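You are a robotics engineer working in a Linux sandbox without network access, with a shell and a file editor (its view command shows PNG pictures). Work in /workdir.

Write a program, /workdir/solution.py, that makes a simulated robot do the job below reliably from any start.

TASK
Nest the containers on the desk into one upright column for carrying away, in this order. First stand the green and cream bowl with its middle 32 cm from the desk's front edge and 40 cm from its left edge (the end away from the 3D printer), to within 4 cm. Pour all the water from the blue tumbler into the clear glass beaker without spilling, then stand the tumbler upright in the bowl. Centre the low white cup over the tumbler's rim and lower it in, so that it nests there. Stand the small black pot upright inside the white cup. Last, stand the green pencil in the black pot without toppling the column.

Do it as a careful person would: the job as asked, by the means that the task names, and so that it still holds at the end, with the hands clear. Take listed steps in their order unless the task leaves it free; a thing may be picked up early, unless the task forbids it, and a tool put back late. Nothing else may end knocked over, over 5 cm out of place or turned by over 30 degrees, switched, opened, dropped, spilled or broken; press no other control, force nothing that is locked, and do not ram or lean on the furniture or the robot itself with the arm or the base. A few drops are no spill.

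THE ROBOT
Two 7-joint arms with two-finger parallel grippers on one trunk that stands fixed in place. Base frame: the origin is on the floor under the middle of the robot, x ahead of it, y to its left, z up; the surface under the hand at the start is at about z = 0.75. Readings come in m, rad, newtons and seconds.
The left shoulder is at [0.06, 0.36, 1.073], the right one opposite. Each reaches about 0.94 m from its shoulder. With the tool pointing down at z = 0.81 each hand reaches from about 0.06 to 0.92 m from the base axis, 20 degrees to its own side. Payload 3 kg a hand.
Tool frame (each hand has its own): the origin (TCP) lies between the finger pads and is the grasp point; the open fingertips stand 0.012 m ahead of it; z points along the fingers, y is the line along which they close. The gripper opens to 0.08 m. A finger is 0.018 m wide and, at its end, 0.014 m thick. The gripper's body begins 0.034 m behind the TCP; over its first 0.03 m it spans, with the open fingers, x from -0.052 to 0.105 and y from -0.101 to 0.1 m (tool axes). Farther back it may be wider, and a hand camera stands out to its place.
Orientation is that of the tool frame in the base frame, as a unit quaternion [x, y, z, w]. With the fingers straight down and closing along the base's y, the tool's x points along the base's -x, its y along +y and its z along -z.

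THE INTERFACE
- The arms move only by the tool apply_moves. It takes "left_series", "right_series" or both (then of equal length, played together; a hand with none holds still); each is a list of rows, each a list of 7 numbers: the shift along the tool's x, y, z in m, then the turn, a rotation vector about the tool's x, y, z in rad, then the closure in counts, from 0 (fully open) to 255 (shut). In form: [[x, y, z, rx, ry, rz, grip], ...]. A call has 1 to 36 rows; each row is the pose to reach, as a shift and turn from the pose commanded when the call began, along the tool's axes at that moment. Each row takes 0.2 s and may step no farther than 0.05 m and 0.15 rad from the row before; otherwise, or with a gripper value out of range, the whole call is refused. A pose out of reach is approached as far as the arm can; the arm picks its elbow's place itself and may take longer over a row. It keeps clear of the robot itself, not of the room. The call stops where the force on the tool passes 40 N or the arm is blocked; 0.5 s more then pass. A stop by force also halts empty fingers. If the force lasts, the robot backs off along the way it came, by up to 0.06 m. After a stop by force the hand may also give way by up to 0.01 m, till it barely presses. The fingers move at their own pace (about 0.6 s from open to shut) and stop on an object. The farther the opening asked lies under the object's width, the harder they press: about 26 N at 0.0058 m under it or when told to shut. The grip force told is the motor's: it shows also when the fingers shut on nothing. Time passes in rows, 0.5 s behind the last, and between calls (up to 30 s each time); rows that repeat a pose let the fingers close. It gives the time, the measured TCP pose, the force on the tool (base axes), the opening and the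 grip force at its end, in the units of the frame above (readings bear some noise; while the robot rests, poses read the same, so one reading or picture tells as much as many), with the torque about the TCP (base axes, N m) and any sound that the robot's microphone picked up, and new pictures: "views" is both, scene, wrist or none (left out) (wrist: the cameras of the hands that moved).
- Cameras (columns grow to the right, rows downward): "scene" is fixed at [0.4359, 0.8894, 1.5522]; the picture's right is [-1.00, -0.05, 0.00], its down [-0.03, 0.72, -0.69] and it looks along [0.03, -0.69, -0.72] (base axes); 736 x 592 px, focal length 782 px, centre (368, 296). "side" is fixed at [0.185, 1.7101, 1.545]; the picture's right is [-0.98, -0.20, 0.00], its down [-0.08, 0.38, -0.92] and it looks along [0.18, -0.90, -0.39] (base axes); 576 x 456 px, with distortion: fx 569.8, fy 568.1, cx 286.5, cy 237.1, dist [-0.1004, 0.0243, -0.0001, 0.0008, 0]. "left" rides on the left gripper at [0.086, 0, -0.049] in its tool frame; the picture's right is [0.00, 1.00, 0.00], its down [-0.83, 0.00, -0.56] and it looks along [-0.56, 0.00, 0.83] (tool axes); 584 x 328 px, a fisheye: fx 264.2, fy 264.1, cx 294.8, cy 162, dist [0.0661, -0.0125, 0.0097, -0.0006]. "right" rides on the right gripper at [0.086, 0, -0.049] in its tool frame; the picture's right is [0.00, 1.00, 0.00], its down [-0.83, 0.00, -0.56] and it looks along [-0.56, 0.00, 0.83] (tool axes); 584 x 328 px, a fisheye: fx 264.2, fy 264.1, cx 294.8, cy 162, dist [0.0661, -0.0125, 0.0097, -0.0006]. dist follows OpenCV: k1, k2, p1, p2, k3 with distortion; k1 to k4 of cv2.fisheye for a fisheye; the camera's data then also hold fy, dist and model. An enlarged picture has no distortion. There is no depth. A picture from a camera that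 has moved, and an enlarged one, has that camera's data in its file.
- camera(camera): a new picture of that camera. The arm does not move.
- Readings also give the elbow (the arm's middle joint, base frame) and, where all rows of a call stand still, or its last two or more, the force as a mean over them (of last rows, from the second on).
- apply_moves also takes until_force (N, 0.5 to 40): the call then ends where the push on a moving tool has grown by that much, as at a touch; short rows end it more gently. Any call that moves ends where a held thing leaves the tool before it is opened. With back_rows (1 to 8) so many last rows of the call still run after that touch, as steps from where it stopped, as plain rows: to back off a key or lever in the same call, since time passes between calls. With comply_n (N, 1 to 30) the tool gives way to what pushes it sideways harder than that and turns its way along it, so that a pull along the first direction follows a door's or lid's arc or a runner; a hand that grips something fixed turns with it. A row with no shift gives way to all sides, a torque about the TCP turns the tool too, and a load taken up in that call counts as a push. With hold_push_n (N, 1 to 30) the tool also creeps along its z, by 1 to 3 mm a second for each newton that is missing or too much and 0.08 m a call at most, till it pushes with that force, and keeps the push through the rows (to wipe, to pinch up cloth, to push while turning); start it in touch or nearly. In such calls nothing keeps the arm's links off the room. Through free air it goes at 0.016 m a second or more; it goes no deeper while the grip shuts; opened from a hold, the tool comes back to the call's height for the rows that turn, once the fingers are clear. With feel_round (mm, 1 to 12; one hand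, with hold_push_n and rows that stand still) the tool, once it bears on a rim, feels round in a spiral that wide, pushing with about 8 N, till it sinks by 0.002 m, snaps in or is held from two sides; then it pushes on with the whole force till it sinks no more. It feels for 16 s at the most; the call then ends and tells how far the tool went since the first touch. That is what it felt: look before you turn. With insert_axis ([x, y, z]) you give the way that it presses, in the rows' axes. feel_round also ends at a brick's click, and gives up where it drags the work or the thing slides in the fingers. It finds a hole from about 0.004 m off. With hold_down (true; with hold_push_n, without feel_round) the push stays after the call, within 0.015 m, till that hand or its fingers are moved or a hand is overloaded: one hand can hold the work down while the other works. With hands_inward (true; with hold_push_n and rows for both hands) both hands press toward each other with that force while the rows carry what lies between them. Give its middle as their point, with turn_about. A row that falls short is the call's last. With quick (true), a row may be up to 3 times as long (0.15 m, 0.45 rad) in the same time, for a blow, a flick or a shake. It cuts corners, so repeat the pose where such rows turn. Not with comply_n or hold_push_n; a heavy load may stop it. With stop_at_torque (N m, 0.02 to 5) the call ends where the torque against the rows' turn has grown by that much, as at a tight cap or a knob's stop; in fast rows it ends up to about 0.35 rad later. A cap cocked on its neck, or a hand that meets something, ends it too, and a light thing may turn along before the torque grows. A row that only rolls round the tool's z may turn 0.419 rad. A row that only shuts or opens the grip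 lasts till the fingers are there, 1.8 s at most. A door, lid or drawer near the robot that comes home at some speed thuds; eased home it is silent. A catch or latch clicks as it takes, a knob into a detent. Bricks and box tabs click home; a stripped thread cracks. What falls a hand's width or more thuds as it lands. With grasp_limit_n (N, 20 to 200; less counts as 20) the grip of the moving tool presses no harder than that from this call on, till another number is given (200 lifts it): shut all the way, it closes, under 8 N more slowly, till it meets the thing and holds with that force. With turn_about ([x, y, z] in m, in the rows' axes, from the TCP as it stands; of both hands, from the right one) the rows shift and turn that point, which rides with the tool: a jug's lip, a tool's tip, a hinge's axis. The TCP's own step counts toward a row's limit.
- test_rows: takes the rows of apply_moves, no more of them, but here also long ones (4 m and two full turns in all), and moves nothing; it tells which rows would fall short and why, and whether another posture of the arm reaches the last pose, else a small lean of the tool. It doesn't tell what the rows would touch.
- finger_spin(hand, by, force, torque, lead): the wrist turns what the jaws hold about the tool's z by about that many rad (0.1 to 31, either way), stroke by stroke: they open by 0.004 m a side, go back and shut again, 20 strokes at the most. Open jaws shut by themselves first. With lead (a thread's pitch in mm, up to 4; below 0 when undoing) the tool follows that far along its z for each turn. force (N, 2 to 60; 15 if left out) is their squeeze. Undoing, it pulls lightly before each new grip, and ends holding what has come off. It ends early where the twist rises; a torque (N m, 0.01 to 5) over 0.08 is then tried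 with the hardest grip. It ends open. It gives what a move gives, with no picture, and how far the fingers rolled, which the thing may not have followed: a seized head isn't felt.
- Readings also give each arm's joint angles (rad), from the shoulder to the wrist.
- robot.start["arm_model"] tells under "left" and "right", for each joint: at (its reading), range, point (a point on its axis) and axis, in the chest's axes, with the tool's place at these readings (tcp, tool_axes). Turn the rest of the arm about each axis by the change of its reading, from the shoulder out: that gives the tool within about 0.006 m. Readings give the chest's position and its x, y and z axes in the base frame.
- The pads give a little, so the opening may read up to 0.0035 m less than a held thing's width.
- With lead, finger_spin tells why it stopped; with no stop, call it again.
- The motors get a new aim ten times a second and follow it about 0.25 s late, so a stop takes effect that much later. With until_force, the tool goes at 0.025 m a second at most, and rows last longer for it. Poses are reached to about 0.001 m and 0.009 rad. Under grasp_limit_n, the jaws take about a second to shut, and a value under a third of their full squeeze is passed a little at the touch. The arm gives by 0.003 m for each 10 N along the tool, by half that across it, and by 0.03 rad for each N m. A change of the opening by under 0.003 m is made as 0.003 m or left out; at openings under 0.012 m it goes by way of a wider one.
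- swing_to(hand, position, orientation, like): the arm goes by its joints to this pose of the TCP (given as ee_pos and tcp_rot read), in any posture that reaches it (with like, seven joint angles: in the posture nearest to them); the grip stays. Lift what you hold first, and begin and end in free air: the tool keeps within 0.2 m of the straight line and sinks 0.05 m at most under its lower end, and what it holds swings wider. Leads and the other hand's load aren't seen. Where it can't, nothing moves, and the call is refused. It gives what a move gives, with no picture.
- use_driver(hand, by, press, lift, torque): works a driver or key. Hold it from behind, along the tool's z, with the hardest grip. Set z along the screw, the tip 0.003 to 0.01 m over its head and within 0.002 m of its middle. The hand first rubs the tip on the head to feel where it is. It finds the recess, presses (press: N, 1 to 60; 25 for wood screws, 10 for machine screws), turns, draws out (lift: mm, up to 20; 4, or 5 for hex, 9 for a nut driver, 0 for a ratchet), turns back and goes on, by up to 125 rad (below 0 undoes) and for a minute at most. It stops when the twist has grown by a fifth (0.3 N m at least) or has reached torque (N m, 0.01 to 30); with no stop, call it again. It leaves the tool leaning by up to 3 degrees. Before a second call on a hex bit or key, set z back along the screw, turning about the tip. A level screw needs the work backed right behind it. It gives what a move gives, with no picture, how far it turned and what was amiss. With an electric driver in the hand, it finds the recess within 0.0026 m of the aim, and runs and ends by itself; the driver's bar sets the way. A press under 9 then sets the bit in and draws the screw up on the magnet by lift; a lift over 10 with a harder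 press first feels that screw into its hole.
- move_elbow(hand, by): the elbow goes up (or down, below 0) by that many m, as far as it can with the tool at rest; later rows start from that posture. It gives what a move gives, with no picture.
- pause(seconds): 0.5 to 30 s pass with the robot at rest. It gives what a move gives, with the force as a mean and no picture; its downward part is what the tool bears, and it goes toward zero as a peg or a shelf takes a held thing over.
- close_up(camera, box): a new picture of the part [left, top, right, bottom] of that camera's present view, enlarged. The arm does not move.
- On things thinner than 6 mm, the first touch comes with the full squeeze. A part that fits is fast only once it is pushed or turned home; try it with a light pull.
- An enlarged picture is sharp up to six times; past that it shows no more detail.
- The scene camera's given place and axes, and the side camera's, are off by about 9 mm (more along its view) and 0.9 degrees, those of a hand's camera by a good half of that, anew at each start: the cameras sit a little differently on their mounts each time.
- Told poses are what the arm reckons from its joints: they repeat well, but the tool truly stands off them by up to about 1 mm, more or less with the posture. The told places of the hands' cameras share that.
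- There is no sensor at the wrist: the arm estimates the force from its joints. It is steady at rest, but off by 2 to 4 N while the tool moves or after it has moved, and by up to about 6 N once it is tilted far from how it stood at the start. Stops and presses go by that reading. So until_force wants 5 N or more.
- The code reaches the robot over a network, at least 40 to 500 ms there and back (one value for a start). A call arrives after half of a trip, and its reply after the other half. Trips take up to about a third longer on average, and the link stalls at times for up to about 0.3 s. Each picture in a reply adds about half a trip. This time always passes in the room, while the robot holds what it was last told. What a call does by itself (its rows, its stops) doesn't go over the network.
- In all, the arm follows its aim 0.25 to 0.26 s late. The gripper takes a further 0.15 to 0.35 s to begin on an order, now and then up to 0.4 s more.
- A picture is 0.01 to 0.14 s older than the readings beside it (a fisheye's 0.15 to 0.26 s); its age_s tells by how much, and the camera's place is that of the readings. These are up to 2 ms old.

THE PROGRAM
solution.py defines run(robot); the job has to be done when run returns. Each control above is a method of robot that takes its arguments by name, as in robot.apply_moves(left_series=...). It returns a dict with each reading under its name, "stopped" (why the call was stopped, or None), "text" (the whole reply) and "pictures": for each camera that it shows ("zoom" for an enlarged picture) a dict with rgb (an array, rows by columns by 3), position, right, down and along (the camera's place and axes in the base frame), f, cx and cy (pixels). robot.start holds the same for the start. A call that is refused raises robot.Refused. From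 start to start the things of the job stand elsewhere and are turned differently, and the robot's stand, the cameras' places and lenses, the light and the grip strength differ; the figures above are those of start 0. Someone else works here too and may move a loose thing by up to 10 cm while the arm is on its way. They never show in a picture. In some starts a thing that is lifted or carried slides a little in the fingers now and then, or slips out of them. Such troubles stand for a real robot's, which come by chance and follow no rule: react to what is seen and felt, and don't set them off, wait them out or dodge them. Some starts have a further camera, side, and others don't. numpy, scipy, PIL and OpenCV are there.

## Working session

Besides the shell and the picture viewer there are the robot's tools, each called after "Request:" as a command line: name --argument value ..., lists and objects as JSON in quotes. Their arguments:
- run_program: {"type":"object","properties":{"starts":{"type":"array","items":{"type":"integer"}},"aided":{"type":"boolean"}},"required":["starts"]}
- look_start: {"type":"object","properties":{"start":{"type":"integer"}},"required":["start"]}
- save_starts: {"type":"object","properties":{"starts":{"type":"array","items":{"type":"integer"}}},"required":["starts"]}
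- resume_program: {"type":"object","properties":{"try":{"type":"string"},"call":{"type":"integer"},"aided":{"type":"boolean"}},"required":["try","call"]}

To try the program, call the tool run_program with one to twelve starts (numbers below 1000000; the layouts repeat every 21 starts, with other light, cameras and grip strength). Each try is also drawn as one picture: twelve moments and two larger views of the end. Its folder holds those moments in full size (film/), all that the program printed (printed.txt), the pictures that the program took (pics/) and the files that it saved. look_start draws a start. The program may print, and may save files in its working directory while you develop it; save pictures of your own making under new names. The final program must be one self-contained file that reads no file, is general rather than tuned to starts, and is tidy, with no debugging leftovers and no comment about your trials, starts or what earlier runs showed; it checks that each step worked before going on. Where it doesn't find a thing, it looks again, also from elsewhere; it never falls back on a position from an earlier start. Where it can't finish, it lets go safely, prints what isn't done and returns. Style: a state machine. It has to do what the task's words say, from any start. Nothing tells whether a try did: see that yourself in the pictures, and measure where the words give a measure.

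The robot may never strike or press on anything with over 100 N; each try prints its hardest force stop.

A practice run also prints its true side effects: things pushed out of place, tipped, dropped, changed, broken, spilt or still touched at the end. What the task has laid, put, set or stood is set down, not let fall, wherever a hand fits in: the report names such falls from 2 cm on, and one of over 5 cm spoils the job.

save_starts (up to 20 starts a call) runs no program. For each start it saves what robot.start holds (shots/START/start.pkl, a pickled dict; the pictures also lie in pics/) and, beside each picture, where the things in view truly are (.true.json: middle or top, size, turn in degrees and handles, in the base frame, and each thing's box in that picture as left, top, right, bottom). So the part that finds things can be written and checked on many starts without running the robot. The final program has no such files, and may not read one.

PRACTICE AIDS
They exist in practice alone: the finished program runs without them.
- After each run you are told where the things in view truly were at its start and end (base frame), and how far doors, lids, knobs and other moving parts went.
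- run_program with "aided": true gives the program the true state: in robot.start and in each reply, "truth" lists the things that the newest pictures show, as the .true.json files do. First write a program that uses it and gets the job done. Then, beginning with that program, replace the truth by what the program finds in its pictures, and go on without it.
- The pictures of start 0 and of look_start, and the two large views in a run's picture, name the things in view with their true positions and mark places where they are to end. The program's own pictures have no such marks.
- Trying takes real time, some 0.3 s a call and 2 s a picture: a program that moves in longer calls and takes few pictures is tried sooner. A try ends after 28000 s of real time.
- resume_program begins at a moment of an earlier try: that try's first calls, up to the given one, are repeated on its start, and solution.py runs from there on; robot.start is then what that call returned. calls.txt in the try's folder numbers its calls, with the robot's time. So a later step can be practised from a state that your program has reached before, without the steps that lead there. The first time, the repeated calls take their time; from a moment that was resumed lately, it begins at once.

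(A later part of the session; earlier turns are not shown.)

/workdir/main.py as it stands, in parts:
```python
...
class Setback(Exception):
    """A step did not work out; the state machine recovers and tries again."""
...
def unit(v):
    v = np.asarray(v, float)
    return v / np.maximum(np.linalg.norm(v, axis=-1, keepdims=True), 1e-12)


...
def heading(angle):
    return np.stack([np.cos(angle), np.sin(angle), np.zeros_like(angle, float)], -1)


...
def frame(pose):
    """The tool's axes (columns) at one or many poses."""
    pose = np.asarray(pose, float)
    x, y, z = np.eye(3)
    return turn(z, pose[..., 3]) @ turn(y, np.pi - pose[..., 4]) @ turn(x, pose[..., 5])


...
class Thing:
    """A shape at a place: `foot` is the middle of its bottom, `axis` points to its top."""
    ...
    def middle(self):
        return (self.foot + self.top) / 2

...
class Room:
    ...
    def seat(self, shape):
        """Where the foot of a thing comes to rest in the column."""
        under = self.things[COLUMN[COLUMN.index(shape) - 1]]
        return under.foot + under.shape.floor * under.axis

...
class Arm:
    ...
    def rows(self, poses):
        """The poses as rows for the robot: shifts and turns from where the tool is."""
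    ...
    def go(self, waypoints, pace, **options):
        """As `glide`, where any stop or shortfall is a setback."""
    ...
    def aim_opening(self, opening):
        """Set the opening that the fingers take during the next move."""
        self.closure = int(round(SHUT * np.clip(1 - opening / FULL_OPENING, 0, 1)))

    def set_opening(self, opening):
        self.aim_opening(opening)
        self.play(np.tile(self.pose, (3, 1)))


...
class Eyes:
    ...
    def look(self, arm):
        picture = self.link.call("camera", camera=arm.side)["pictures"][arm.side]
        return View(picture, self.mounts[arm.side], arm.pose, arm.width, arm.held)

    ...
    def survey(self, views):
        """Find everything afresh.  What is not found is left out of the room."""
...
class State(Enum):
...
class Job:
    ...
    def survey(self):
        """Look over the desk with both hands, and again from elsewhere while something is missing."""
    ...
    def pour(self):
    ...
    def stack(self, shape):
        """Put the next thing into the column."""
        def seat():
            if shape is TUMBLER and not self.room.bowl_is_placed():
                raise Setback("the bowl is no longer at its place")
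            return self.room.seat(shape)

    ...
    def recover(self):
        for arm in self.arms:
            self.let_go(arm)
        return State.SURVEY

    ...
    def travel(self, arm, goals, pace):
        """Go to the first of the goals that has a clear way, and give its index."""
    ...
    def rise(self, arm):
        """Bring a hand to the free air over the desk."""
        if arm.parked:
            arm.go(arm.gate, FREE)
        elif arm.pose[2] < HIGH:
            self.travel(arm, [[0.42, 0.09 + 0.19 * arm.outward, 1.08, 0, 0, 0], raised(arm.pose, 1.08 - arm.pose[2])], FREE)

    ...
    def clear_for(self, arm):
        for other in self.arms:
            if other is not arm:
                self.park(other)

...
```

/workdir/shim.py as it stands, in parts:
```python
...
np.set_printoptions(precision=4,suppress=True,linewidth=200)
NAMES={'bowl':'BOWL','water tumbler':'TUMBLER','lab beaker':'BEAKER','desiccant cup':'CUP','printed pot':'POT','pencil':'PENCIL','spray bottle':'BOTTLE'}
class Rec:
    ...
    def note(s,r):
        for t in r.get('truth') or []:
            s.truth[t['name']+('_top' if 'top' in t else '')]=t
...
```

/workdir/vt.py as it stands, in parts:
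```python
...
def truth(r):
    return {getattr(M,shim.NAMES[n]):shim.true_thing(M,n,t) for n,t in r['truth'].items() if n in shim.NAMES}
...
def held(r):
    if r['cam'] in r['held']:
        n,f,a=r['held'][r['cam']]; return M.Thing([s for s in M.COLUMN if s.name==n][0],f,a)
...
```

```bash
cd /workdir && python3 sm.py 015; for s in 015_start33 015_start37 014_start25 014_start19 013_start15; do echo == $s; grep -B5 -m1 "setback" runs/$s/log.txt | grep -v "eyes" | cut -c1-200; done
```

```text
015_start26 bow 0.84@10/3mm tum 1.0@14/1mm bea 0.96@19/4mm cup 1.0@23/1mm pot 0.75@29/2mm pen 0.95@36/3mm The column stands. real 614 cpu 29
015_start27 bow 0.5@10/4mm tum 1.0@14/1mm bea 0.82@18/1mm cup 1.0@23/1mm pot 0.79@30/1mm pen 0.97@36/1mm The column stands. real 567 cpu 31
015_start28 bow 0.52@40/3mm tum 1.0@14/1mm bea 0.65@18/2mm cup 1.0@23/1mm pot 0.58@29/2mm pen 0.95@36/1mm The column stands. real 595 cpu 30
015_start29 bow 0.53@10/1mm tum 1.0@14/1mm bea 0.69@18/2mm cup 1.0@23/2mm pot 0.7@29/4mm pen 0.96@38/3mm The column stands. real 645 cpu 31
      MOVED printed pot [-78, 46, 0] tilt 0
015_start30 bow 0.59@10/1mm tum 1.0@14/1mm bea 0.9@18/4mm cup 0.86@25/1mm pot 0.93@29/1mm pen 1.0@35/1mm The column stands. real 650 cpu 31
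015_start31 bow 0.72@9/2mm tum 1.0@14/1mm bea 0.77@18/4mm cup 0.95@25/1mm pot 0.74@29/1mm pen 0.94@37/2mm The column stands. real 616 cpu 30
015_start32 bow 0.77@10/1mm tum 1.0@14/1mm bea 0.94@18/2mm cup 0.96@25/1mm pot 0.86@29/2mm pen 0.93@36/2mm The column stands. real 610 cpu 28
015_start33 cup 0.96@43/1mm bow 0.62@16/2mm tum 1.0@20/1mm bea 0.87@36/2mm pot 0.71@50/20mm pen 1.0@56/2mm The column stands. real 763 cpu 41
      slide 6.6
      setback: the tumbler slid in the fingers
      MOVED printed pot [66, 68, 0] tilt 0
015_start34 bow 0.7@10/1mm tum 1.0@14/1mm bea 0.97@18/2mm cup 1.0@23/1mm pot 0.85@29/1mm pen 0.94@36/1mm The column stands. real 616 cpu 29
015_start35 bow 0.52@10/3mm tum 1.0@14/1mm bea 0.63@18/2mm cup 1.0@23/1mm pot 0.64@29/1mm pen 0.97@36/1mm The column stands. real 627 cpu 30
015_start36 bow 0.83@12/3mm tum 1.0@16/1mm bea 0.91@20/2mm cup 0.78@27/1mm pot 0.71@31/2mm pen 0.94@38/1mm The column stands. real 592 cpu 31
      MOVED bowl [-57, 47, 0] tilt 0
015_start37 bow 0.58@52/1mm tum 1.0@14/1mm bea 0.88@18/3mm cup 0.85@25/2mm pot 0.85@29/2mm pen 0.97@47/2mm The column stands. real 728 cpu 38
      !! stopped in row 5 (left hand): the held thing left the tool; the commanded pose is now the measured one
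      setback: the left arm stopped: stopped in row 5 (left hand): the held thing left the tool; the commanded pose is now the measured one
== 015_start33
    #63 t=132.1 take<pour l n=7 p=[0.428, 0.172, 0.83] w=0.0794 ypr=[0.0, -30.0, -0.0] q=[-0.5, 0.5, 0.8, 2.3, -0.2, 1.0, 0.5]
    #65 t=134.4 set_opening<take<pour l n=3 p=[0.428, 0.172, 0.83] w=0.071 ypr=[0.0, -30.0, -0.0] q=[-0.5, 0.5, 0.8, 2.3, -0.2, 1.0, 0.5]
    #66 t=136.0 take<pour l n=5 p=[0.428, 0.172, 0.851] w=0.071 ypr=[0.0, -30.0, -0.0] q=[-0.5, 0.4, 0.9, 2.3, -0.1, 1.0, 0.5] heldErr=[0.0, -0.0, -0.0] tilt=0
      slide 6.6
  setback: the tumbler slid in the fingers
== 015_start37
    #97 t=219.3 set_opening<take<stack l n=3 p=[0.424, -0.002, 0.807] w=0.0374 ypr=[30.0, -0.0, -0.0] q=[-1.5, -0.6, 2.3, 2.3, 0.8, 0.6, 0.7]
    #98 t=220.9 take<stack l n=5 p=[0.424, -0.002, 0.826] w=0.0374 ypr=[30.0, 0.0, -0.0] q=[-1.4, -0.6, 2.3, 2.3, 0.8, 0.6, 0.8] heldErr=[0.0, -0.0, 0.0] tilt=0
      slide 1.0
    #100 t=222.8 travel<put<stack l n=17 p=[0.491, -0.001, 0.827] w=0.0113 ypr=[30.0, 0.0, -0.0] q=[-1.6, -0.7, 2.3, 2.1, 0.8, 0.7, 0.7] heldErr=[50.0, 22.0, 21.0] tilt=0
      !! stopped in row 5 (left hand): the held thing left the tool; the commanded pose is now the measured one
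  setback: the left arm stopped: stopped in row 5 (left hand): the held thing left the tool; the commanded pose is now the measured one
== 014_start25
    #98 t=258.5 set_opening<take<stack l n=3 p=[0.442, -0.112, 0.807] w=0.0325 ypr=[15.0, 0.0, -0.0] q=[0.5, 0.6, 0.4, 2.0, -0.4, 0.6, 1.4]
    #99 t=260.4 take<stack l n=5 p=[0.442, -0.111, 0.827] w=0.0325 ypr=[15.0, 0.0, 0.0] q=[0.5, 0.6, 0.4, 2.0, -0.4, 0.6, 1.4] heldErr=[-3.0, 1.0, 1.0] tilt=0
      slide 0.0
    #101 t=263.0 travel<put<stack l n=17 p=[0.517, -0.075, 0.827] w=0.0226 ypr=[15.0, 0.0, 0.0] q=[0.4, 0.6, 0.4, 1.9, -0.4, 0.7, 1.3] heldErr=[38.0, -5.0, 20.0] tilt=0
      !! stopped in row 5 (left hand): the held thing left the tool; the commanded pose is now the measured one
  setback: the left arm stopped: stopped in row 5 (left hand): the held thing left the tool; the commanded pose is now the measured one
== 014_start19
    #122 t=276.5 set_opening<take<stack r n=3 p=[0.648, -0.162, 0.766] w=0.0063 ypr=[-108.0, -25.0, 0.0] q=[1.0, 0.9, -0.8, 1.9, 1.6, 0.8, 1.1]
    #123 t=278.1 take<stack r n=5 p=[0.647, -0.162, 0.786] w=0.0063 ypr=[-108.0, -25.0, -0.0] q=[1.0, 0.9, -0.8, 2.0, 1.5, 0.9, 1.1] heldErr=[6.0, -0.0, 2.0] tilt=20
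      slide 0.0
    #125 t=280.2 travel<put<stack r n=25 p=[0.606, -0.13, 0.797] w=0.0 ypr=[-108.0, -25.0, -0.0] q=[1.2, 0.8, -0.8, 2.0, 1.4, 0.8, 1.1] heldErr=[-21.0, 19.0, 23.0] tilt=90
      !! stopped in row 4 (right hand): the held thing left the tool; the commanded pose is now the measured one
  setback: the right arm stopped: stopped in row 4 (right hand): the held thing left the tool; the commanded pose is now the measured one
== 013_start15
    #47 t=118.0 set_opening<take<pour l n=3 p=[0.394, 0.177, 0.831] w=0.0697 ypr=[-60.0, -30.0, 0.0] q=[-0.1, 0.3, 0.7, 2.4, -0.5, 1.0, -0.1]
    #48 t=119.7 take<pour l n=5 p=[0.395, 0.177, 0.851] w=0.0697 ypr=[-60.0, -30.0, 0.0] q=[-0.1, 0.2, 0.7, 2.4, -0.4, 1.1, -0.1] heldErr=[-0.0, -0.0, -0.0] tilt=0
      slide 0.2
    #50 t=127.4 travel<pour l n=30 p=[0.702, 0.308, 0.854] w=0.0699 ypr=[-60.0, -30.0, 0.0] q=[-0.1, 0.8, 0.4, 1.5, -0.7, 1.4, -0.5] heldErr=[-10.0, -1.0, 18.0] tilt=0
      slide 21.7
  setback: the tumbler slid in the fingers
```

```bash
cd /workdir
cat > drop.py <<'E'
"""practice hook: let things fall near the bowl and record pictures"""
import os,numpy as np,dataclasses,shim
def start_no(): return int(os.getcwd().split('start')[-1])
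def true_pose(M,rec,name,top):
    t=rec.truth[name]; c=np.array(t['centre']); sh=getattr(M,shim.NAMES[name])
    ax=M.unit(c-np.array(rec.truth[top]['top'])) if top in rec.truth else M.UP
    return M.Thing(sh,c-ax*sh.height/2,ax)
def sabotage(M,job,plan):
    """plan: shape -> radius from the bowl's middle at which the fingers let go (once)"""
    for arm in job.arms:
        def wrap(arm=arm,rows=arm.rows,go=arm.go):
            def new_rows(poses):
                out=rows(poses)
                if arm.held and arm.held.shape in plan and M.BOWL in job.room.things and np.ptp(poses[:,:2],axis=0).max()>0.02:
                    mid=poses[:,:3]+M.frame(poses)@arm.held.middle
                    d=np.linalg.norm((mid-job.room.things[M.BOWL].foot)[:,:2],axis=1)
                    hit=np.flatnonzero(d<plan[arm.held.shape])
                    if len(hit):
                        c=int(255*np.clip(1-(arm.width+0.008)/0.08,0,1))
                        for r in out[max(hit[0],1):]: r[6]=c
                        print('      DROP',arm.held.shape.name,'r',d[hit[0]].round(3),'foot z',(mid[hit[0],2]-arm.held.shape.height/2-.75).round(3))
                        del plan[arm.held.shape]; arm.dropped=True
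                return out
            def new_go(*a,**k):
                go(*a,**k)
                if getattr(arm,'dropped',False):
                    arm.dropped=False; arm.set_opening(0); raise M.Setback('let fall')
            arm.rows=new_rows; arm.go=new_go
        wrap()
R=[0.13,0.115,0.10,0.09,0.08,0.065]
def collect(M,job,rec):
    n=start_no(); plan={M.CUP:R[n%6],M.POT:R[(n+3)%6]}; sabotage(M,job,plan)
    def run():
        st=job.survey()
        while st!=M.State.POUR: st={M.State.PLACE_BOWL:job.place_bowl,M.State.MAKE_ROOM:job.make_room}[st]()
        job.pour(); job.stack(M.TUMBLER)
        for sh,name,top in((M.CUP,'desiccant cup','silica cup top_top'),(M.POT,'printed pot','tool stand top_top')):
            try: job.stack(sh); print('not dropped')
            except M.Setback as e: print('setback',e)
            job.recover(); k=len(rec.rec)
            for arm in job.arms:
                job.clear_for(arm); job.rise(arm); arm.aim_opening(0.08)
                for pose in M.SURVEY_POSES if arm.side=='left' else M.SURVEY_POSES*[1,-1,1,-1,1,1]+[0,M.SURVEY_MIRROR,0,0,0,0]:
                    arm.go(pose,M.FREE); job.eyes.look(arm)
            t=true_pose(M,rec,name,top); b=np.array(rec.truth['bowl']['centre']); tu=rec.truth['water tumbler']
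            print('LANDED',sh.name,'pics',k,'middle',t.middle,'axis',t.axis.round(2),'tilt',rec.truth[name]['tilt'],'r',np.linalg.norm((t.middle-b)[:2]).round(3),'| tumbler off',((np.array(tu['centre'])-b)[:2]*1000).round(),'tilt',tu['tilt'])
            job.room.things[dataclasses.replace(sh,name='fallen '+sh.name)]=t
            for yaw,side in((0,0.09),(0,-0.09),(-1.2,0),(1.2,0)):
                try:
                    p=np.array([*(t.middle[:2]-(0.03*M.heading(yaw)+side*M.heading(yaw+np.pi/2))[:2]),0.90,yaw,0,0])
                    job.travel(arm,[p],M.FREE); job.eyes.look(arm)
                except M.Setback as e: print('no look',e)
            for r in rec.rec[k:]: r['fallen']=r.get('fallen',{})|{sh.name:(t.foot,t.axis)}
            if sh is M.CUP:
                job.room.note(M.Thing(M.CUP,job.room.seat(M.CUP),M.UP)); job.room.stacked.append(M.CUP)
    job.run=run
E
cat > solution.py <<'E'
import sys; sys.path.insert(0,'/workdir')
import shim,drop
def run(robot): shim.run(robot,drop.collect)
E
python3 -c "import drop"
```

```text
(no output)
```

Request:
run_program --starts '[26,27,28,30,31,32,34,35,17,18]' --aided true

```text
start 26: the program ran to its end; ended at 343 s after 155 calls; force stops 0; side effects: tool stand was dropped, not set down; silica cup was dropped, not set down; picture: runs/016_start26/film.png
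truly, at the start (base frame, m): bowl middle [0.662, -0.063, 0.783], turned 81.0 degrees; black desk top top [0.6, 0.07, 0.75], turned -90.0 degrees; water tumbler middle [0.577, 0.214, 0.798], turned 13.0 degrees; lab beaker middle [0.784, 0.106, 0.797], turned -78.0 degrees; bowl top [0.662, -0.063, 0.754], turned 81.0 degrees; desiccant cup middle [0.508, 0.003, 0.773], turned -22.0 degrees; printed pot middle [0.494, 0.136, 0.779], turned 177.0 degrees; silica cup top [0.508, 0.003, 0.754], turned -22.0 degrees; pencil middle [0.527, -0.174, 0.754], turned -108.0 degrees; tool stand top [0.494, 0.136, 0.754], turned 177.0 degrees; print head lead middle [0.566, -0.359, 1.046]; gantry lead middle [0.711, -0.318, 0.896]; head end stop middle [0.555, -0.381, 0.942], slid to -0.0 (shut 0.0, open 0.002); gantry end stop middle [0.613, -0.324, 0.886], slid to -0.0 (shut 0.0, open 0.002); parts bin middle [0.913, -0.112, 1.262], turned -90.0 degrees; spray button middle [0.528, -0.24, 0.858], slid to -0.0 (shut 0.0, open 0.004)
truly, at the end (base frame, m): bowl middle [0.635, 0.048, 0.783], turned 113.0 degrees; black desk top top [0.6, 0.07, 0.75], turned -90.0 degrees; water tumbler middle [0.638, 0.044, 0.802], turned -33.0 degrees; lab beaker middle [0.784, 0.106, 0.797], turned -78.0 degrees; bowl top [0.635, 0.048, 0.754], turned 113.0 degrees; desiccant cup middle [0.524, 0.018, 0.773], turned 24.0 degrees; printed pot middle [0.589, 0.074, 0.84], turned 170.0 degrees; silica cup top [0.524, 0.018, 0.754], turned 24.0 degrees; pencil middle [0.527, -0.174, 0.754], turned -108.0 degrees; tool stand top [0.582, 0.078, 0.816], turned 170.0 degrees; spray button middle [0.528, -0.24, 0.858], slid to -0.0 (shut 0.0, open 0.004); spray bottle middle [0.528, -0.24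, 0.798], turned -142.0 degrees; sticky note middle [0.362, -0.134, 0.754], its own corners [[0.321, -0.1, 0.753], [0.327, -0.175, 0.753], [0.402, -0.169, 0.754], [0.396, -0.094, 0.754]], 100% lying open; next sticky note middle [0.362, -0.134, 0.753], its own corners [[0.321, -0.1, 0.753], [0.327, -0.175, 0.753], [0.402, -0.169, 0.753], [0.396, -0.094, 0.753]], 100% lying open; sticky note pad middle [0.361, -0.135, 0.751], turned -85.0 degrees; pennant key tag middle [0.55, 0.337, 0.753], turned -142.0 degrees
truly, parts that move: head end stop slides from 0 (shut) to 2 (open) mm: -0 at the start, -0 to -0 on the way, -0 at the end; gantry end stop slides from 0 (shut) to 2 (open) mm: -0 at the start, -0 to -0 on the way, -0 at the end; spray button slides from 0 (shut) to 4 (open) mm: -0 at the start, -0 to -0 on the way, -0 at the end; home key slides from 0 (shut) to 2 (open) mm: -0 at the start, -0 to -0 on the way, -0 at the end; print key slides from 0 (shut) to 2 (open) mm: -0 at the start, -0 to -0 on the way, -0 at the end; file key slides from 0 (shut) to 2 (open) mm: -0 at the start, -0 to -0 on the way, -0 at the end; preheat key slides from 0 (shut) to 2 (open) mm: -0 at the start, -0 to -0 on the way, -0 at the end; print head slides from 0 (shut) to 170 (open) mm: 0 at the start, 0 to 0 on the way, 0 at the end
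setbacks 0 stacked 3

start 27: the program ran to its end; ended at 327 s after 151 calls; force stops 0; side effects: silica cup was dropped, not set down; picture: runs/016_start27/film.png
truly, at the start (base frame, m): bowl middle [0.825, -0.088, 0.783], turned -90.0 degrees; black desk top top [0.7, 0.07, 0.75], turned -90.0 degrees; water tumbler middle [0.452, 0.11, 0.798], turned 101.0 degrees; lab beaker middle [0.488, 0.269, 0.797], turned -19.0 degrees; bowl top [0.825, -0.088, 0.754], turned -90.0 degrees; desiccant cup middle [0.497, -0.24, 0.773], turned -8.0 degrees; printed pot middle [0.584, 0.023, 0.779], turned 94.0 degrees; silica cup top [0.497, -0.24, 0.754], turned -8.0 degrees; pencil middle [0.627, -0.174, 0.754], turned -108.0 degrees; tool stand top [0.584, 0.023, 0.754], turned 94.0 degrees; print head lead middle [0.666, -0.359, 1.046]; head end stop middle [0.655, -0.382, 0.942], slid to -0.0 (shut 0.0, open 0.002); spray button middle [0.628, -0.24, 0.858], slid to -0.0 (shut 0.0, open 0.004); gantry end stop middle [0.713, -0.324, 0.886], slid to -0.0 (shut 0.0, open 0.002); print head middle [0.638, -0.428, 0.925], slid to 0.0 (shut 0.0, open 0.17); filament middle [0.656, -0.524, 1.144]
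truly, at the end (base frame, m): bowl middle [0.714, 0.047, 0.783], turned -94.0 degrees; black desk top top [0.7, 0.07, 0.75], turned -90.0 degrees; water tumbler middle [0.715, 0.046, 0.802], turned 57.0 degrees; lab beaker middle [0.488, 0.269, 0.797], turned -19.0 degrees; bowl top [0.714, 0.047, 0.754], turned -94.0 degrees; desiccant cup middle [0.706, -0.058, 0.78], turned 34.0 degrees; printed pot middle [0.59, 0.026, 0.779], turned 94.0 degrees; silica cup top [0.691, -0.047, 0.778], turned 34.0 degrees; pencil middle [0.627, -0.174, 0.754], turned -108.0 degrees; tool stand top [0.59, 0.026, 0.754], turned 94.0 degrees; sticky note middle [0.461, -0.135, 0.754], its own corners [[0.421, -0.1, 0.753], [0.427, -0.175, 0.753], [0.502, -0.169, 0.754], [0.496, -0.094, 0.754]], 100% lying open; next sticky note middle [0.461, -0.135, 0.753], its own corners [[0.421, -0.1, 0.753], [0.427, -0.175, 0.753], [0.502, -0.169, 0.753], [0.496, -0.094, 0.753]], 100% lying open; sticky note pad middle [0.461, -0.135, 0.751], turned -85.0 degrees; spray button middle [0.628, -0.24, 0.858], slid to -0.0 (shut 0.0, open 0.004); spray bottle middle [0.628, -0.24, 0.798], turned -142.0 degrees; gantry end stop middle [0.713, -0.324, 0.886], slid to -0.0 (shut 0.0, open 0.002)
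truly, parts that move: head end stop slides from 0 (shut) to 2 (open) mm: -0 at the start, -0 to -0 on the way, -0 at the end; spray button slides from 0 (shut) to 4 (open) mm: -0 at the start, -0 to -0 on the way, -0 at the end; gantry end stop slides from 0 (shut) to 2 (open) mm: -0 at the start, -0 to -0 on the way, -0 at the end; print head slides from 0 (shut) to 170 (open) mm: 0 at the start, 0 to 0 on the way, 0 at the end; printer power switch turns from -12 (shut) to 12 (open) degrees: -12 at the start, -12 to -12 on the way, -12 at the end
setbacks 0 stacked 3

start 28: the program ran to its end; ended at 361 s after 151 calls; force stops 0; side effects: none; picture: runs/016_start28/film.png
truly, at the start (base frame, m): bowl middle [0.753, -0.072, 0.783], turned -65.0 degrees; black desk top top [0.65, 0.02, 0.75], turned -90.0 degrees; water tumbler middle [0.423, 0.146, 0.798], turned -158.0 degrees; lab beaker middle [0.688, 0.318, 0.797], turned -150.0 degrees; bowl top [0.753, -0.072, 0.754], turned -65.0 degrees; desiccant cup middle [0.492, -0.027, 0.773], turned -115.0 degrees; printed pot middle [0.478, -0.291, 0.779], turned 152.0 degrees; silica cup top [0.492, -0.027, 0.754], turned -115.0 degrees; pencil middle [0.577, -0.224, 0.754], turned -108.0 degrees; tool stand top [0.478, -0.291, 0.754], turned 152.0 degrees; print head lead middle [0.615, -0.409, 1.046]; spray button middle [0.578, -0.29, 0.858], slid to -0.0 (shut 0.0, open 0.004); print head middle [0.588, -0.478, 0.925], slid to 0.0 (shut 0.0, open 0.17); gantry end stop middle [0.663, -0.374, 0.886], slid to -0.0 (shut 0.0, open 0.002); filament middle [0.606, -0.574, 1.144]; spray bottle middle [0.578, -0.29, 0.798], turned -142.0 degrees
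truly, at the end (base frame, m): bowl middle [0.671, 0.0, 0.783], turned -62.0 degrees; black desk top top [0.65, 0.02, 0.75], turned -90.0 degrees; water tumbler middle [0.674, 0.001, 0.802], turned 162.0 degrees; lab beaker middle [0.688, 0.318, 0.797], turned -150.0 degrees; bowl top [0.671, 0.0, 0.754], turned -62.0 degrees; desiccant cup middle [0.611, -0.007, 0.843], turned -96.0 degrees; printed pot middle [0.479, -0.29, 0.779], turned 149.0 degrees; silica cup top [0.629, -0.006, 0.837], turned -96.0 degrees; pencil middle [0.577, -0.224, 0.754], turned -108.0 degrees; tool stand top [0.479, -0.29, 0.754], turned 149.0 degrees; spray button middle [0.578, -0.29, 0.858], slid to -0.0 (shut 0.0, open 0.004); spray bottle middle [0.578, -0.29, 0.798], turned -142.0 degrees; spray cap middle [0.406, -0.428, 0.764], turned -90.0 degrees; print head middle [0.588, -0.478, 0.925], slid to 0.0 (shut 0.0, open 0.17); gantry end stop middle [0.663, -0.374, 0.886], slid to -0.0 (shut 0.0, open 0.002); sticky note middle [0.411, -0.185, 0.754], its own corners [[0.371, -0.15, 0.753], [0.377, -0.225, 0.753], [0.452, -0.219, 0.754], [0.446, -0.144, 0.754]], 100% lying open
truly, parts that move: spray button slides from 0 (shut) to 4 (open) mm: -0 at the start, -0 to -0 on the way, -0 at the end; print head slides from 0 (shut) to 170 (open) mm: 0 at the start, 0 to 0 on the way, 0 at the end; gantry end stop slides from 0 (shut) to 2 (open) mm: -0 at the start, -0 to -0 on the way, -0 at the end; home key slides from 0 (shut) to 2 (open) mm: -0 at the start, -0 to -0 on the way, -0 at the end; taped box flap turns from 0 (shut) to 255 (open) degrees: 238 at the start, 238 to 238 on the way, 238 at the end; print key slides from 0 (shut) to 2 (open) mm: -0 at the start, -0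 to -0 on the way, -0 at the end; printer power switch turns from -12 (shut) to 12 (open) degrees: -12 at the start, -12 to -12 on the way, -12 at the end
setbacks 0 stacked 3

start 30: the program ran to its end; ended at 370 s after 156 calls; force stops 0; side effects: tool stand tipped; tool stand was dropped, not set down; picture: runs/016_start30/film.png
truly, at the start (base frame, m): bowl middle [0.798, 0.058, 0.783], turned -149.0 degrees; black desk top top [0.7, 0.12, 0.75], turned -90.0 degrees; water tumbler middle [0.506, 0.285, 0.798], turned 118.0 degrees; lab beaker middle [0.751, 0.39, 0.797], turned 119.0 degrees; bowl top [0.798, 0.058, 0.754], turned -149.0 degrees; desiccant cup middle [0.533, 0.006, 0.773], turned 110.0 degrees; printed pot middle [0.438, 0.192, 0.779], turned 80.0 degrees; silica cup top [0.533, 0.006, 0.754], turned 110.0 degrees; pencil middle [0.627, -0.124, 0.754], turned -108.0 degrees; tool stand top [0.438, 0.192, 0.754], turned 80.0 degrees; print head lead middle [0.666, -0.309, 1.046]; filament middle [0.656, -0.474, 1.144]; spray button middle [0.628, -0.19, 0.858], slid to -0.0 (shut 0.0, open 0.004); rubber foot middle [0.96, -0.093, 1.242], turned -90.0 degrees; print head middle [0.638, -0.378, 0.925], slid to 0.0 (shut 0.0, open 0.17); printer gantry middle [0.689, -0.408, 0.941], slid to -0.0 (shut 0.0, open 0.2)
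truly, at the end (base frame, m): bowl middle [0.724, 0.104, 0.783], turned -144.0 degrees; black desk top top [0.7, 0.12, 0.75], turned -90.0 degrees; water tumbler middle [0.724, 0.104, 0.802], turned 88.0 degrees; lab beaker middle [0.751, 0.39, 0.797], turned 119.0 degrees; bowl top [0.724, 0.104, 0.754], turned -144.0 degrees; desiccant cup middle [0.602, 0.039, 0.773], turned 162.0 degrees; printed pot middle [0.516, 0.09, 0.768], turned 86.0 degrees; silica cup top [0.602, 0.039, 0.754], turned 162.0 degrees; pencil middle [0.627, -0.124, 0.754], turned -108.0 degrees; tool stand top [0.541, 0.088, 0.769], turned 86.0 degrees; sticky note middle [0.461, -0.085, 0.754], its own corners [[0.421, -0.05, 0.753], [0.427, -0.125, 0.753], [0.502, -0.119, 0.754], [0.496, -0.044, 0.754]], 100% lying open; sticky note pad middle [0.461, -0.085, 0.751], turned -85.0 degrees; spray button middle [0.628, -0.19, 0.858], slid to -0.0 (shut 0.0, open 0.004); spray bottle middle [0.628, -0.19, 0.798], turned -142.0 degrees; pennant key tag middle [0.558, 0.408, 0.753], turned -137.0 degrees; pennant key tag middle [0.65, 0.387, 0.753], turned -142.0 degrees
truly, parts that move: spray button slides from 0 (shut) to 4 (open) mm: -0 at the start, -0 to -0 on the way, -0 at the end; print head slides from 0 (shut) to 170 (open) mm: 0 at the start, 0 to 0 on the way, 0 at the end; printer gantry slides from 0 (shut) to 200 (open) mm: -0 at the start, -0 to -0 on the way, -0 at the end; gantry end stop slides from 0 (shut) to 2 (open) mm: -0 at the start, -0 to -0 on the way, -0 at the end; head end stop slides from 0 (shut) to 2 (open) mm: -0 at the start, -0 to -0 on the way, -0 at the end; printer power switch turns from -12 (shut) to 12 (open) degrees: -12 at the start, -12 to -12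 on the way, -12 at the end
setbacks 0 stacked 3

start 31: the program ran to its end; ended at 357 s after 154 calls; force stops 0; side effects: tool stand tipped; silica cup was dropped, not set down; tool stand was dropped, not set down; picture: runs/016_start31/film.png
truly, at the start (base frame, m): bowl middle [0.754, -0.069, 0.783], turned -120.0 degrees; black desk top top [0.6, 0.07, 0.75], turned -90.0 degrees; water tumbler middle [0.411, 0.025, 0.798], turned -89.0 degrees; lab beaker middle [0.664, 0.364, 0.797], turned -78.0 degrees; bowl top [0.754, -0.069, 0.754], turned -120.0 degrees; desiccant cup middle [0.545, -0.04, 0.773], turned -149.0 degrees; printed pot middle [0.346, 0.133, 0.779], turned -160.0 degrees; silica cup top [0.545, -0.04, 0.754], turned -149.0 degrees; pencil middle [0.527, -0.174, 0.754], turned -108.0 degrees; tool stand top [0.346, 0.133, 0.754], turned -160.0 degrees; print head lead middle [0.566, -0.359, 1.046]; parts bin middle [0.913, -0.112, 1.262], turned -90.0 degrees; gantry lead middle [0.711, -0.319, 0.896]; gantry end stop middle [0.613, -0.324, 0.886], slid to -0.0 (shut 0.0, open 0.002); pin bag middle [0.953, -0.112, 1.272], turned -90.0 degrees; head end stop middle [0.555, -0.382, 0.942], slid to -0.0 (shut 0.0, open 0.002)
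truly, at the end (base frame, m): bowl middle [0.625, 0.061, 0.783], turned -124.0 degrees; black desk top top [0.6, 0.07, 0.75], turned -90.0 degrees; water tumbler middle [0.624, 0.063, 0.802], turned -105.0 degrees; lab beaker middle [0.664, 0.364, 0.797], turned -78.0 degrees; bowl top [0.625, 0.061, 0.754], turned -124.0 degrees; desiccant cup middle [0.552, -0.028, 0.773], turned -149.0 degrees; printed pot middle [0.504, -0.01, 0.769], turned -43.0 degrees; silica cup top [0.552, -0.028, 0.754], turned -149.0 degrees; pencil middle [0.527, -0.174, 0.754], turned -108.0 degrees; tool stand top [0.52, 0.009, 0.769], turned -43.0 degrees; spray button middle [0.528, -0.24, 0.858], slid to -0.0 (shut 0.0, open 0.004); sticky note middle [0.361, -0.135, 0.754], its own corners [[0.321, -0.1, 0.753], [0.327, -0.175, 0.753], [0.402, -0.169, 0.754], [0.396, -0.094, 0.754]], 100% lying open; next sticky note middle [0.361, -0.135, 0.753], its own corners [[0.321, -0.1, 0.753], [0.327, -0.175, 0.753], [0.402, -0.169, 0.753], [0.396, -0.094, 0.753]], 100% lying open; sticky note pad middle [0.361, -0.135, 0.751], turned -85.0 degrees; spray bottle middle [0.528, -0.24, 0.798], turned -142.0 degrees; gantry end stop middle [0.613, -0.324, 0.886], slid to -0.0 (shut 0.0, open 0.002)
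truly, parts that move: gantry end stop slides from 0 (shut) to 2 (open) mm: -0 at the start, -0 to -0 on the way, -0 at the end; head end stop slides from 0 (shut) to 2 (open) mm: -0 at the start, -0 to -0 on the way, -0 at the end; home key slides from 0 (shut) to 2 (open) mm: -0 at the start, -0 to -0 on the way, -0 at the end; print key slides from 0 (shut) to 2 (open) mm: -0 at the start, -0 to -0 on the way, -0 at the end; print head slides from 0 (shut) to 170 (open) mm: 0 at the start, 0 to 0 on the way, 0 at the end; taped box flap turns from 0 (shut) to 255 (open) degrees: 238 at the start, 238 to 238 on the way, 238 at the end; file key slides from 0 (shut) to 2 (open) mm: -0 at the start, -0 to -0 on the way, -0 at the end; spray button slides from 0 (shut) to 4 (open) mm: -0 at the start, -0 to -0 on the way, -0 at the end
setbacks 0 stacked 3

start 32: the program ran to its end; ended at 121 s after 53 calls; force stops 0; side effects: water tumbler is still touched; picture: runs/016_start32/film.png
truly, at the start (base frame, m): bowl middle [0.762, -0.053, 0.783], turned -90.0 degrees; black desk top top [0.65, 0.12, 0.75], turned -90.0 degrees; water tumbler middle [0.529, 0.166, 0.798], turned 73.0 degrees; lab beaker middle [0.513, 0.292, 0.797], turned 17.0 degrees; bowl top [0.762, -0.053, 0.754], turned -90.0 degrees; desiccant cup middle [0.425, 0.073, 0.773], turned -70.0 degrees; printed pot middle [0.505, -0.129, 0.779], turned 19.0 degrees; silica cup top [0.425, 0.073, 0.754], turned -70.0 degrees; pencil middle [0.577, -0.124, 0.754], turned -108.0 degrees; tool stand top [0.505, -0.129, 0.754], turned 19.0 degrees; print head lead middle [0.616, -0.309, 1.046]; filament middle [0.606, -0.474, 1.144]; print head middle [0.588, -0.378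, 0.925], slid to 0.0 (shut 0.0, open 0.17); spray button middle [0.578, -0.19, 0.858], slid to -0.0 (shut 0.0, open 0.004); gantry end stop middle [0.663, -0.274, 0.886], slid to -0.0 (shut 0.0, open 0.002); printer gantry middle [0.639, -0.408, 0.941], slid to -0.0 (shut 0.0, open 0.2)
truly, at the end (base frame, m): bowl middle [0.674, 0.097, 0.783], turned -133.0 degrees; black desk top top [0.65, 0.12, 0.75], turned -90.0 degrees; water tumbler middle [0.499, 0.23, 0.799], turned 83.0 degrees; lab beaker middle [0.521, 0.303, 0.797], turned 31.0 degrees; bowl top [0.674, 0.097, 0.754], turned -133.0 degrees; desiccant cup middle [0.425, 0.073, 0.773], turned -70.0 degrees; printed pot middle [0.505, -0.129, 0.779], turned 19.0 degrees; silica cup top [0.425, 0.073, 0.754], turned -70.0 degrees; pencil middle [0.577, -0.124, 0.754], turned -108.0 degrees; tool stand top [0.505, -0.129, 0.754], turned 19.0 degrees; pennant key tag middle [0.508, 0.408, 0.753], turned -137.0 degrees; pennant key tag middle [0.6, 0.387, 0.753], turned -142.0 degrees; sticky note middle [0.411, -0.085, 0.754], its own corners [[0.371, -0.05, 0.753], [0.377, -0.125, 0.753], [0.452, -0.119, 0.754], [0.446, -0.044, 0.754]], 100% lying open; sticky note pad middle [0.411, -0.085, 0.751], turned -85.0 degrees; filament middle [0.606, -0.474, 1.144]; brass nozzle middle [0.865, 0.303, 0.757], turned -90.0 degrees
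truly, parts that move: print head slides from 0 (shut) to 170 (open) mm: 0 at the start, 0 to 0 on the way, 0 at the end; spray button slides from 0 (shut) to 4 (open) mm: -0 at the start, -0 to -0 on the way, -0 at the end; gantry end stop slides from 0 (shut) to 2 (open) mm: -0 at the start, -0 to -0 on the way, -0 at the end; printer gantry slides from 0 (shut) to 200 (open) mm: -0 at the start, -0 to -0 on the way, -0 at the end; home key slides from 0 (shut) to 2 (open) mm: -0 at the start, -0 to -0 on the way, -0 at the end; file key slides from 0 (shut) to 2 (open) mm: -0 at the start, -0 to -0 on the way, -0 at the end; print key slides from 0 (shut) to 2 (open) mm: -0 at the start, -0 to -0 on the way, -0 at the end; preheat key slides from 0 (shut) to 2 (open) mm: -0 at the start, -0 to -0 on the way, -0 at the end
EXC

start 34: the program ran to its end; ended at 341 s after 150 calls; force stops 0; side effects: tool stand was dropped, not set down; picture: runs/016_start34/film.png
truly, at the start (base frame, m): bowl middle [0.72, -0.149, 0.783], turned -153.0 degrees; black desk top top [0.6, 0.07, 0.75], turned -90.0 degrees; water tumbler middle [0.394, 0.137, 0.798], turned 66.0 degrees; lab beaker middle [0.65, 0.272, 0.797], turned -133.0 degrees; bowl top [0.72, -0.149, 0.754], turned -153.0 degrees; desiccant cup middle [0.375, -0.244, 0.773], turned 45.0 degrees; printed pot middle [0.46, -0.177, 0.779], turned -13.0 degrees; silica cup top [0.375, -0.244, 0.754], turned 45.0 degrees; pencil middle [0.527, -0.174, 0.754], turned -108.0 degrees; tool stand top [0.46, -0.177, 0.754], turned -13.0 degrees; print head lead middle [0.566, -0.359, 1.046]; filament middle [0.556, -0.524, 1.144]; print head middle [0.538, -0.428, 0.925], slid to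 0.0 (shut 0.0, open 0.17); printer gantry middle [0.59, -0.458, 0.941], slid to -0.0 (shut 0.0, open 0.2); gantry end stop middle [0.613, -0.324, 0.886], slid to -0.0 (shut 0.0, open 0.002); spray button middle [0.528, -0.24, 0.858], slid to -0.0 (shut 0.0, open 0.004)
truly, at the end (base frame, m): bowl middle [0.622, 0.053, 0.783], turned -150.0 degrees; black desk top top [0.6, 0.07, 0.75], turned -90.0 degrees; water tumbler middle [0.621, 0.053, 0.802], turned 66.0 degrees; lab beaker middle [0.65, 0.272, 0.797], turned -133.0 degrees; bowl top [0.622, 0.053, 0.754], turned -150.0 degrees; desiccant cup middle [0.567, 0.014, 0.839], turned 45.0 degrees; printed pot middle [0.615, -0.05, 0.779], turned 7.0 degrees; silica cup top [0.566, 0.013, 0.82], turned 45.0 degrees; pencil middle [0.527, -0.174, 0.754], turned -108.0 degrees; tool stand top [0.615, -0.05, 0.754], turned 7.0 degrees; spray button middle [0.528, -0.24, 0.858], slid to -0.0 (shut 0.0, open 0.004); spray bottle middle [0.528, -0.24, 0.798], turned -142.0 degrees; gantry end stop middle [0.613, -0.324, 0.886], slid to -0.0 (shut 0.0, open 0.002); gantry lead middle [0.711, -0.318, 0.896]; printer power switch middle [0.65, -0.322, 0.784], turned to -12.0 degrees (shut -12.0, open 12.0); barrel plug middle [0.689, -0.302, 0.754], turned -90.0 degrees
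truly, parts that move: print head slides from 0 (shut) to 170 (open) mm: 0 at the start, 0 to 0 on the way, 0 at the end; printer gantry slides from 0 (shut) to 200 (open) mm: -0 at the start, -0 to -0 on the way, -0 at the end; gantry end stop slides from 0 (shut) to 2 (open) mm: -0 at the start, -0 to -0 on the way, -0 at the end; spray button slides from 0 (shut) to 4 (open) mm: -0 at the start, -0 to -0 on the way, -0 at the end; home key slides from 0 (shut) to 2 (open) mm: -0 at the start, -0 to -0 on the way, -0 at the end; print key slides from 0 (shut) to 2 (open) mm: -0 at the start, -0 to -0 on the way, -0 at the end; file key slides from 0 (shut) to 2 (open) mm: -0 at the start, -0 to -0 on the way, -0 at the end; taped box flap turns from 0 (shut) to 255 (open) degrees: 238 at the start, 238 to 238 on the way, 238 at the end
setbacks 0 stacked 3

start 35: the program ran to its end; ended at 397 s after 155 calls; force stops 0; side effects: tool stand tipped; tool stand was dropped, not set down; picture: runs/016_start35/film.png
truly, at the start (base frame, m): bowl middle [0.813, -0.104, 0.783], turned -173.0 degrees; black desk top top [0.7, 0.02, 0.75], turned -90.0 degrees; water tumbler middle [0.425, -0.05, 0.798], turned 86.0 degrees; lab beaker middle [0.76, 0.334, 0.797], turned 152.0 degrees; bowl top [0.813, -0.104, 0.754], turned -173.0 degrees; desiccant cup middle [0.727, -0.29, 0.773], turned -105.0 degrees; printed pot middle [0.493, -0.292, 0.779], turned -5.0 degrees; silica cup top [0.727, -0.29, 0.754], turned -105.0 degrees; pencil middle [0.627, -0.224, 0.754], turned -108.0 degrees; tool stand top [0.493, -0.292, 0.754], turned -5.0 degrees; print head lead middle [0.666, -0.409, 1.046]; head end stop middle [0.655, -0.431, 0.942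], slid to -0.0 (shut 0.0, open 0.002); filament middle [0.656, -0.574, 1.144]; print head middle [0.638, -0.478, 0.925], slid to 0.0 (shut 0.0, open 0.17); spray button middle [0.628, -0.29, 0.858], slid to -0.0 (shut 0.0, open 0.004); gantry end stop middle [0.713, -0.374, 0.886], slid to -0.0 (shut 0.0, open 0.002)
truly, at the end (base frame, m): bowl middle [0.719, 0.004, 0.783], turned -171.0 degrees; black desk top top [0.7, 0.02, 0.75], turned -90.0 degrees; water tumbler middle [0.718, 0.003, 0.802], turned 42.0 degrees; lab beaker middle [0.76, 0.334, 0.797], turned 152.0 degrees; bowl top [0.719, 0.004, 0.754], turned -171.0 degrees; desiccant cup middle [0.712, -0.059, 0.844], turned -46.0 degrees; printed pot middle [0.695, -0.112, 0.768], turned -32.0 degrees; silica cup top [0.714, -0.042, 0.836], turned -46.0 degrees; pencil middle [0.627, -0.224, 0.754], turned -108.0 degrees; tool stand top [0.71, -0.092, 0.769], turned -32.0 degrees; spray button middle [0.628, -0.29, 0.858], slid to -0.0 (shut 0.0, open 0.004); spray bottle middle [0.628, -0.29, 0.798], turned -142.0 degrees; gantry lead middle [0.811, -0.368, 0.896]; printer power switch middle [0.75, -0.372, 0.784], turned to -12.0 degrees (shut -12.0, open 12.0); sticky note middle [0.462, -0.184, 0.754], its own corners [[0.421, -0.15, 0.753], [0.427, -0.225, 0.753], [0.502, -0.219, 0.754], [0.496, -0.144, 0.754]], 100% lying open; next sticky note middle [0.462, -0.184, 0.753], its own corners [[0.421, -0.15, 0.753], [0.427, -0.225, 0.753], [0.502, -0.219, 0.753], [0.496, -0.144, 0.753]], 100% lying open
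truly, parts that move: head end stop slides from 0 (shut) to 2 (open) mm: -0 at the start, -0 to -0 on the way, -0 at the end; print head slides from 0 (shut) to 170 (open) mm: 0 at the start, 0 to 0 on the way, 0 at the end; spray button slides from 0 (shut) to 4 (open) mm: -0 at the start, -0 to -0 on the way, -0 at the end; gantry end stop slides from 0 (shut) to 2 (open) mm: -0 at the start, -0 to -0 on the way, -0 at the end; right box flap turns from 0 (shut) to 255 (open) degrees: 246 at the start, 246 to 246 on the way, 246 at the end; printer power switch turns from -12 (shut) to 12 (open) degrees: -12 at the start, -12 to -12 on the way, -12 at the end
setbacks 0 stacked 3

start 17: the program ran to its end; ended at 371 s after 159 calls; force stops 0; side effects: tool stand tipped; tool stand was dropped, not set down; silica cup was dropped, not set down; picture: runs/016_start17/film.png
truly, at the start (base frame, m): bowl middle [0.775, -0.13, 0.783], turned 161.0 degrees; black desk top top [0.65, 0.07, 0.75], turned -90.0 degrees; water tumbler middle [0.444, 0.231, 0.798], turned 165.0 degrees; lab beaker middle [0.742, 0.271, 0.797], turned 98.0 degrees; bowl top [0.775, -0.13, 0.754], turned 161.0 degrees; desiccant cup middle [0.549, 0.019, 0.773], turned -140.0 degrees; printed pot middle [0.456, 0.046, 0.779], turned -71.0 degrees; silica cup top [0.549, 0.019, 0.754], turned -140.0 degrees; pencil middle [0.577, -0.174, 0.754], turned -108.0 degrees; tool stand top [0.456, 0.046, 0.754], turned -71.0 degrees; print head lead middle [0.616, -0.359, 1.046]; spray button middle [0.578, -0.24, 0.858], slid to -0.0 (shut 0.0, open 0.004); gantry end stop middle [0.663, -0.324, 0.886], slid to -0.0 (shut 0.0, open 0.002); spray bottle middle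 [0.578, -0.24, 0.798], turned -142.0 degrees; sticky note middle [0.411, -0.135, 0.754], its own corners [[0.371, -0.1, 0.753], [0.377, -0.175, 0.753], [0.452, -0.169, 0.754], [0.446, -0.094, 0.754]], 100% lying open; sticky note pad middle [0.411, -0.135, 0.751], turned -85.0 degrees
truly, at the end (base frame, m): bowl middle [0.678, 0.057, 0.783], turned 144.0 degrees; black desk top top [0.65, 0.07, 0.75], turned -90.0 degrees; water tumbler middle [0.68, 0.057, 0.802], turned 134.0 degrees; lab beaker middle [0.742, 0.271, 0.797], turned 98.0 degrees; bowl top [0.678, 0.057, 0.754], turned 144.0 degrees; desiccant cup middle [0.541, -0.004, 0.773], turned -148.0 degrees; printed pot middle [0.559, 0.098, 0.769], turned -110.0 degrees; silica cup top [0.541, -0.004, 0.754], turned -148.0 degrees; pencil middle [0.577, -0.174, 0.754], turned -108.0 degrees; tool stand top [0.583, 0.089, 0.769], turned -110.0 degrees; sticky note middle [0.411, -0.135, 0.754], its own corners [[0.371, -0.1, 0.753], [0.377, -0.175, 0.753], [0.452, -0.169, 0.754], [0.446, -0.094, 0.754]], 100% lying open; next sticky note middle [0.411, -0.135, 0.753], its own corners [[0.371, -0.1, 0.753], [0.377, -0.175, 0.753], [0.452, -0.169, 0.753], [0.446, -0.094, 0.753]], 100% lying open; sticky note pad middle [0.411, -0.135, 0.751], turned -85.0 degrees; spray button middle [0.578, -0.24, 0.858], slid to -0.0 (shut 0.0, open 0.004); pennant key tag middle [0.6, 0.337, 0.753], turned -142.0 degrees; spray bottle middle [0.578, -0.24, 0.798], turned -142.0 degrees
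truly, parts that move: spray button slides from 0 (shut) to 4 (open) mm: -0 at the start, -0 to -0 on the way, -0 at the end; gantry end stop slides from 0 (shut) to 2 (open) mm: -0 at the start, -0 to -0 on the way, -0 at the end; home key slides from 0 (shut) to 2 (open) mm: -0 at the start, -0 to -0 on the way, -0 at the end; print key slides from 0 (shut) to 2 (open) mm: -0 at the start, -0 to -0 on the way, -0 at the end; file key slides from 0 (shut) to 2 (open) mm: -0 at the start, -0 to -0 on the way, -0 at the end; taped box flap turns from 0 (shut) to 255 (open) degrees: 238 at the start, 238 to 238 on the way, 238 at the end; preheat key slides from 0 (shut) to 2 (open) mm: -0 at the start, -0 to -0 on the way, -0 at the end; head end stop slides from 0 (shut) to 2 (open) mm: -0 at the start, -0 to -0 on the way, -0 at the end
setbacks 0 stacked 3

start 18: the program ran to its end; ended at 416 s after 173 calls; force stops 0; side effects: tool stand tipped; silica cup was dropped, not set down; tool stand was dropped, not set down; picture: runs/016_start18/film.png
truly, at the start (base frame, m): bowl middle [0.773, -0.176, 0.783], turned -170.0 degrees; black desk top top [0.7, 0.07, 0.75], turned -90.0 degrees; water tumbler middle [0.586, 0.251, 0.798], turned 151.0 degrees; lab beaker middle [0.758, 0.22, 0.797], turned 3.0 degrees; bowl top [0.773, -0.176, 0.754], turned -170.0 degrees; desiccant cup middle [0.623, 0.024, 0.773], turned -16.0 degrees; printed pot middle [0.534, -0.043, 0.779], turned -153.0 degrees; silica cup top [0.623, 0.024, 0.754], turned -16.0 degrees; pencil middle [0.627, -0.174, 0.754], turned -108.0 degrees; tool stand top [0.534, -0.043, 0.754], turned -153.0 degrees; print head lead middle [0.666, -0.359, 1.046];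 filament middle [0.656, -0.524, 1.144]; rubber foot middle [0.96, -0.143, 1.242], turned -90.0 degrees; gantry end stop middle [0.713, -0.324, 0.886], slid to -0.0 (shut 0.0, open 0.002); print head middle [0.638, -0.428, 0.925], slid to 0.0 (shut 0.0, open 0.17); spray button middle [0.628, -0.24, 0.858], slid to -0.0 (shut 0.0, open 0.004)
truly, at the end (base frame, m): bowl middle [0.718, 0.044, 0.783], turned -146.0 degrees; black desk top top [0.7, 0.07, 0.75], turned -90.0 degrees; water tumbler middle [0.716, 0.044, 0.802], turned 105.0 degrees; lab beaker middle [0.758, 0.22, 0.797], turned 3.0 degrees; bowl top [0.718, 0.044, 0.754], turned -146.0 degrees; desiccant cup middle [0.597, 0.059, 0.773], turned -16.0 degrees; printed pot middle [0.611, -0.005, 0.768], turned -7.0 degrees; silica cup top [0.597, 0.059, 0.754], turned -16.0 degrees; pencil middle [0.627, -0.174, 0.754], turned -108.0 degrees; tool stand top [0.616, 0.019, 0.769], turned -7.0 degrees; spray button middle [0.628, -0.24, 0.858], slid to -0.0 (shut 0.0, open 0.004); sticky note middle [0.461, -0.135, 0.754], its own corners [[0.421, -0.1, 0.753], [0.427, -0.175, 0.753], [0.502, -0.169, 0.754], [0.496, -0.094, 0.754]], 100% lying open; next sticky note middle [0.461, -0.135, 0.753], its own corners [[0.421, -0.1, 0.753], [0.427, -0.175, 0.753], [0.502, -0.169, 0.753], [0.496, -0.094, 0.753]], 100% lying open; sticky note pad middle [0.461, -0.135, 0.751], turned -85.0 degrees; spray bottle middle [0.628, -0.24, 0.798], turned -142.0 degrees; gantry end stop middle [0.713, -0.324, 0.886], slid to -0.0 (shut 0.0, open 0.002)
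truly, parts that move: gantry end stop slides from 0 (shut) to 2 (open) mm: -0 at the start, -0 to -0 on the way, -0 at the end; print head slides from 0 (shut) to 170 (open) mm: 0 at the start, 0 to 0 on the way, 0 at the end; spray button slides from 0 (shut) to 4 (open) mm: -0 at the start, -0 to -0 on the way, -0 at the end; head end stop slides from 0 (shut) to 2 (open) mm: -0 at the start, -0 to -0 on the way, -0 at the end; printer power switch turns from -12 (shut) to 12 (open) degrees: -12 at the start, -12 to -12 on the way, -12 at the end
setbacks 0 stacked 3
```

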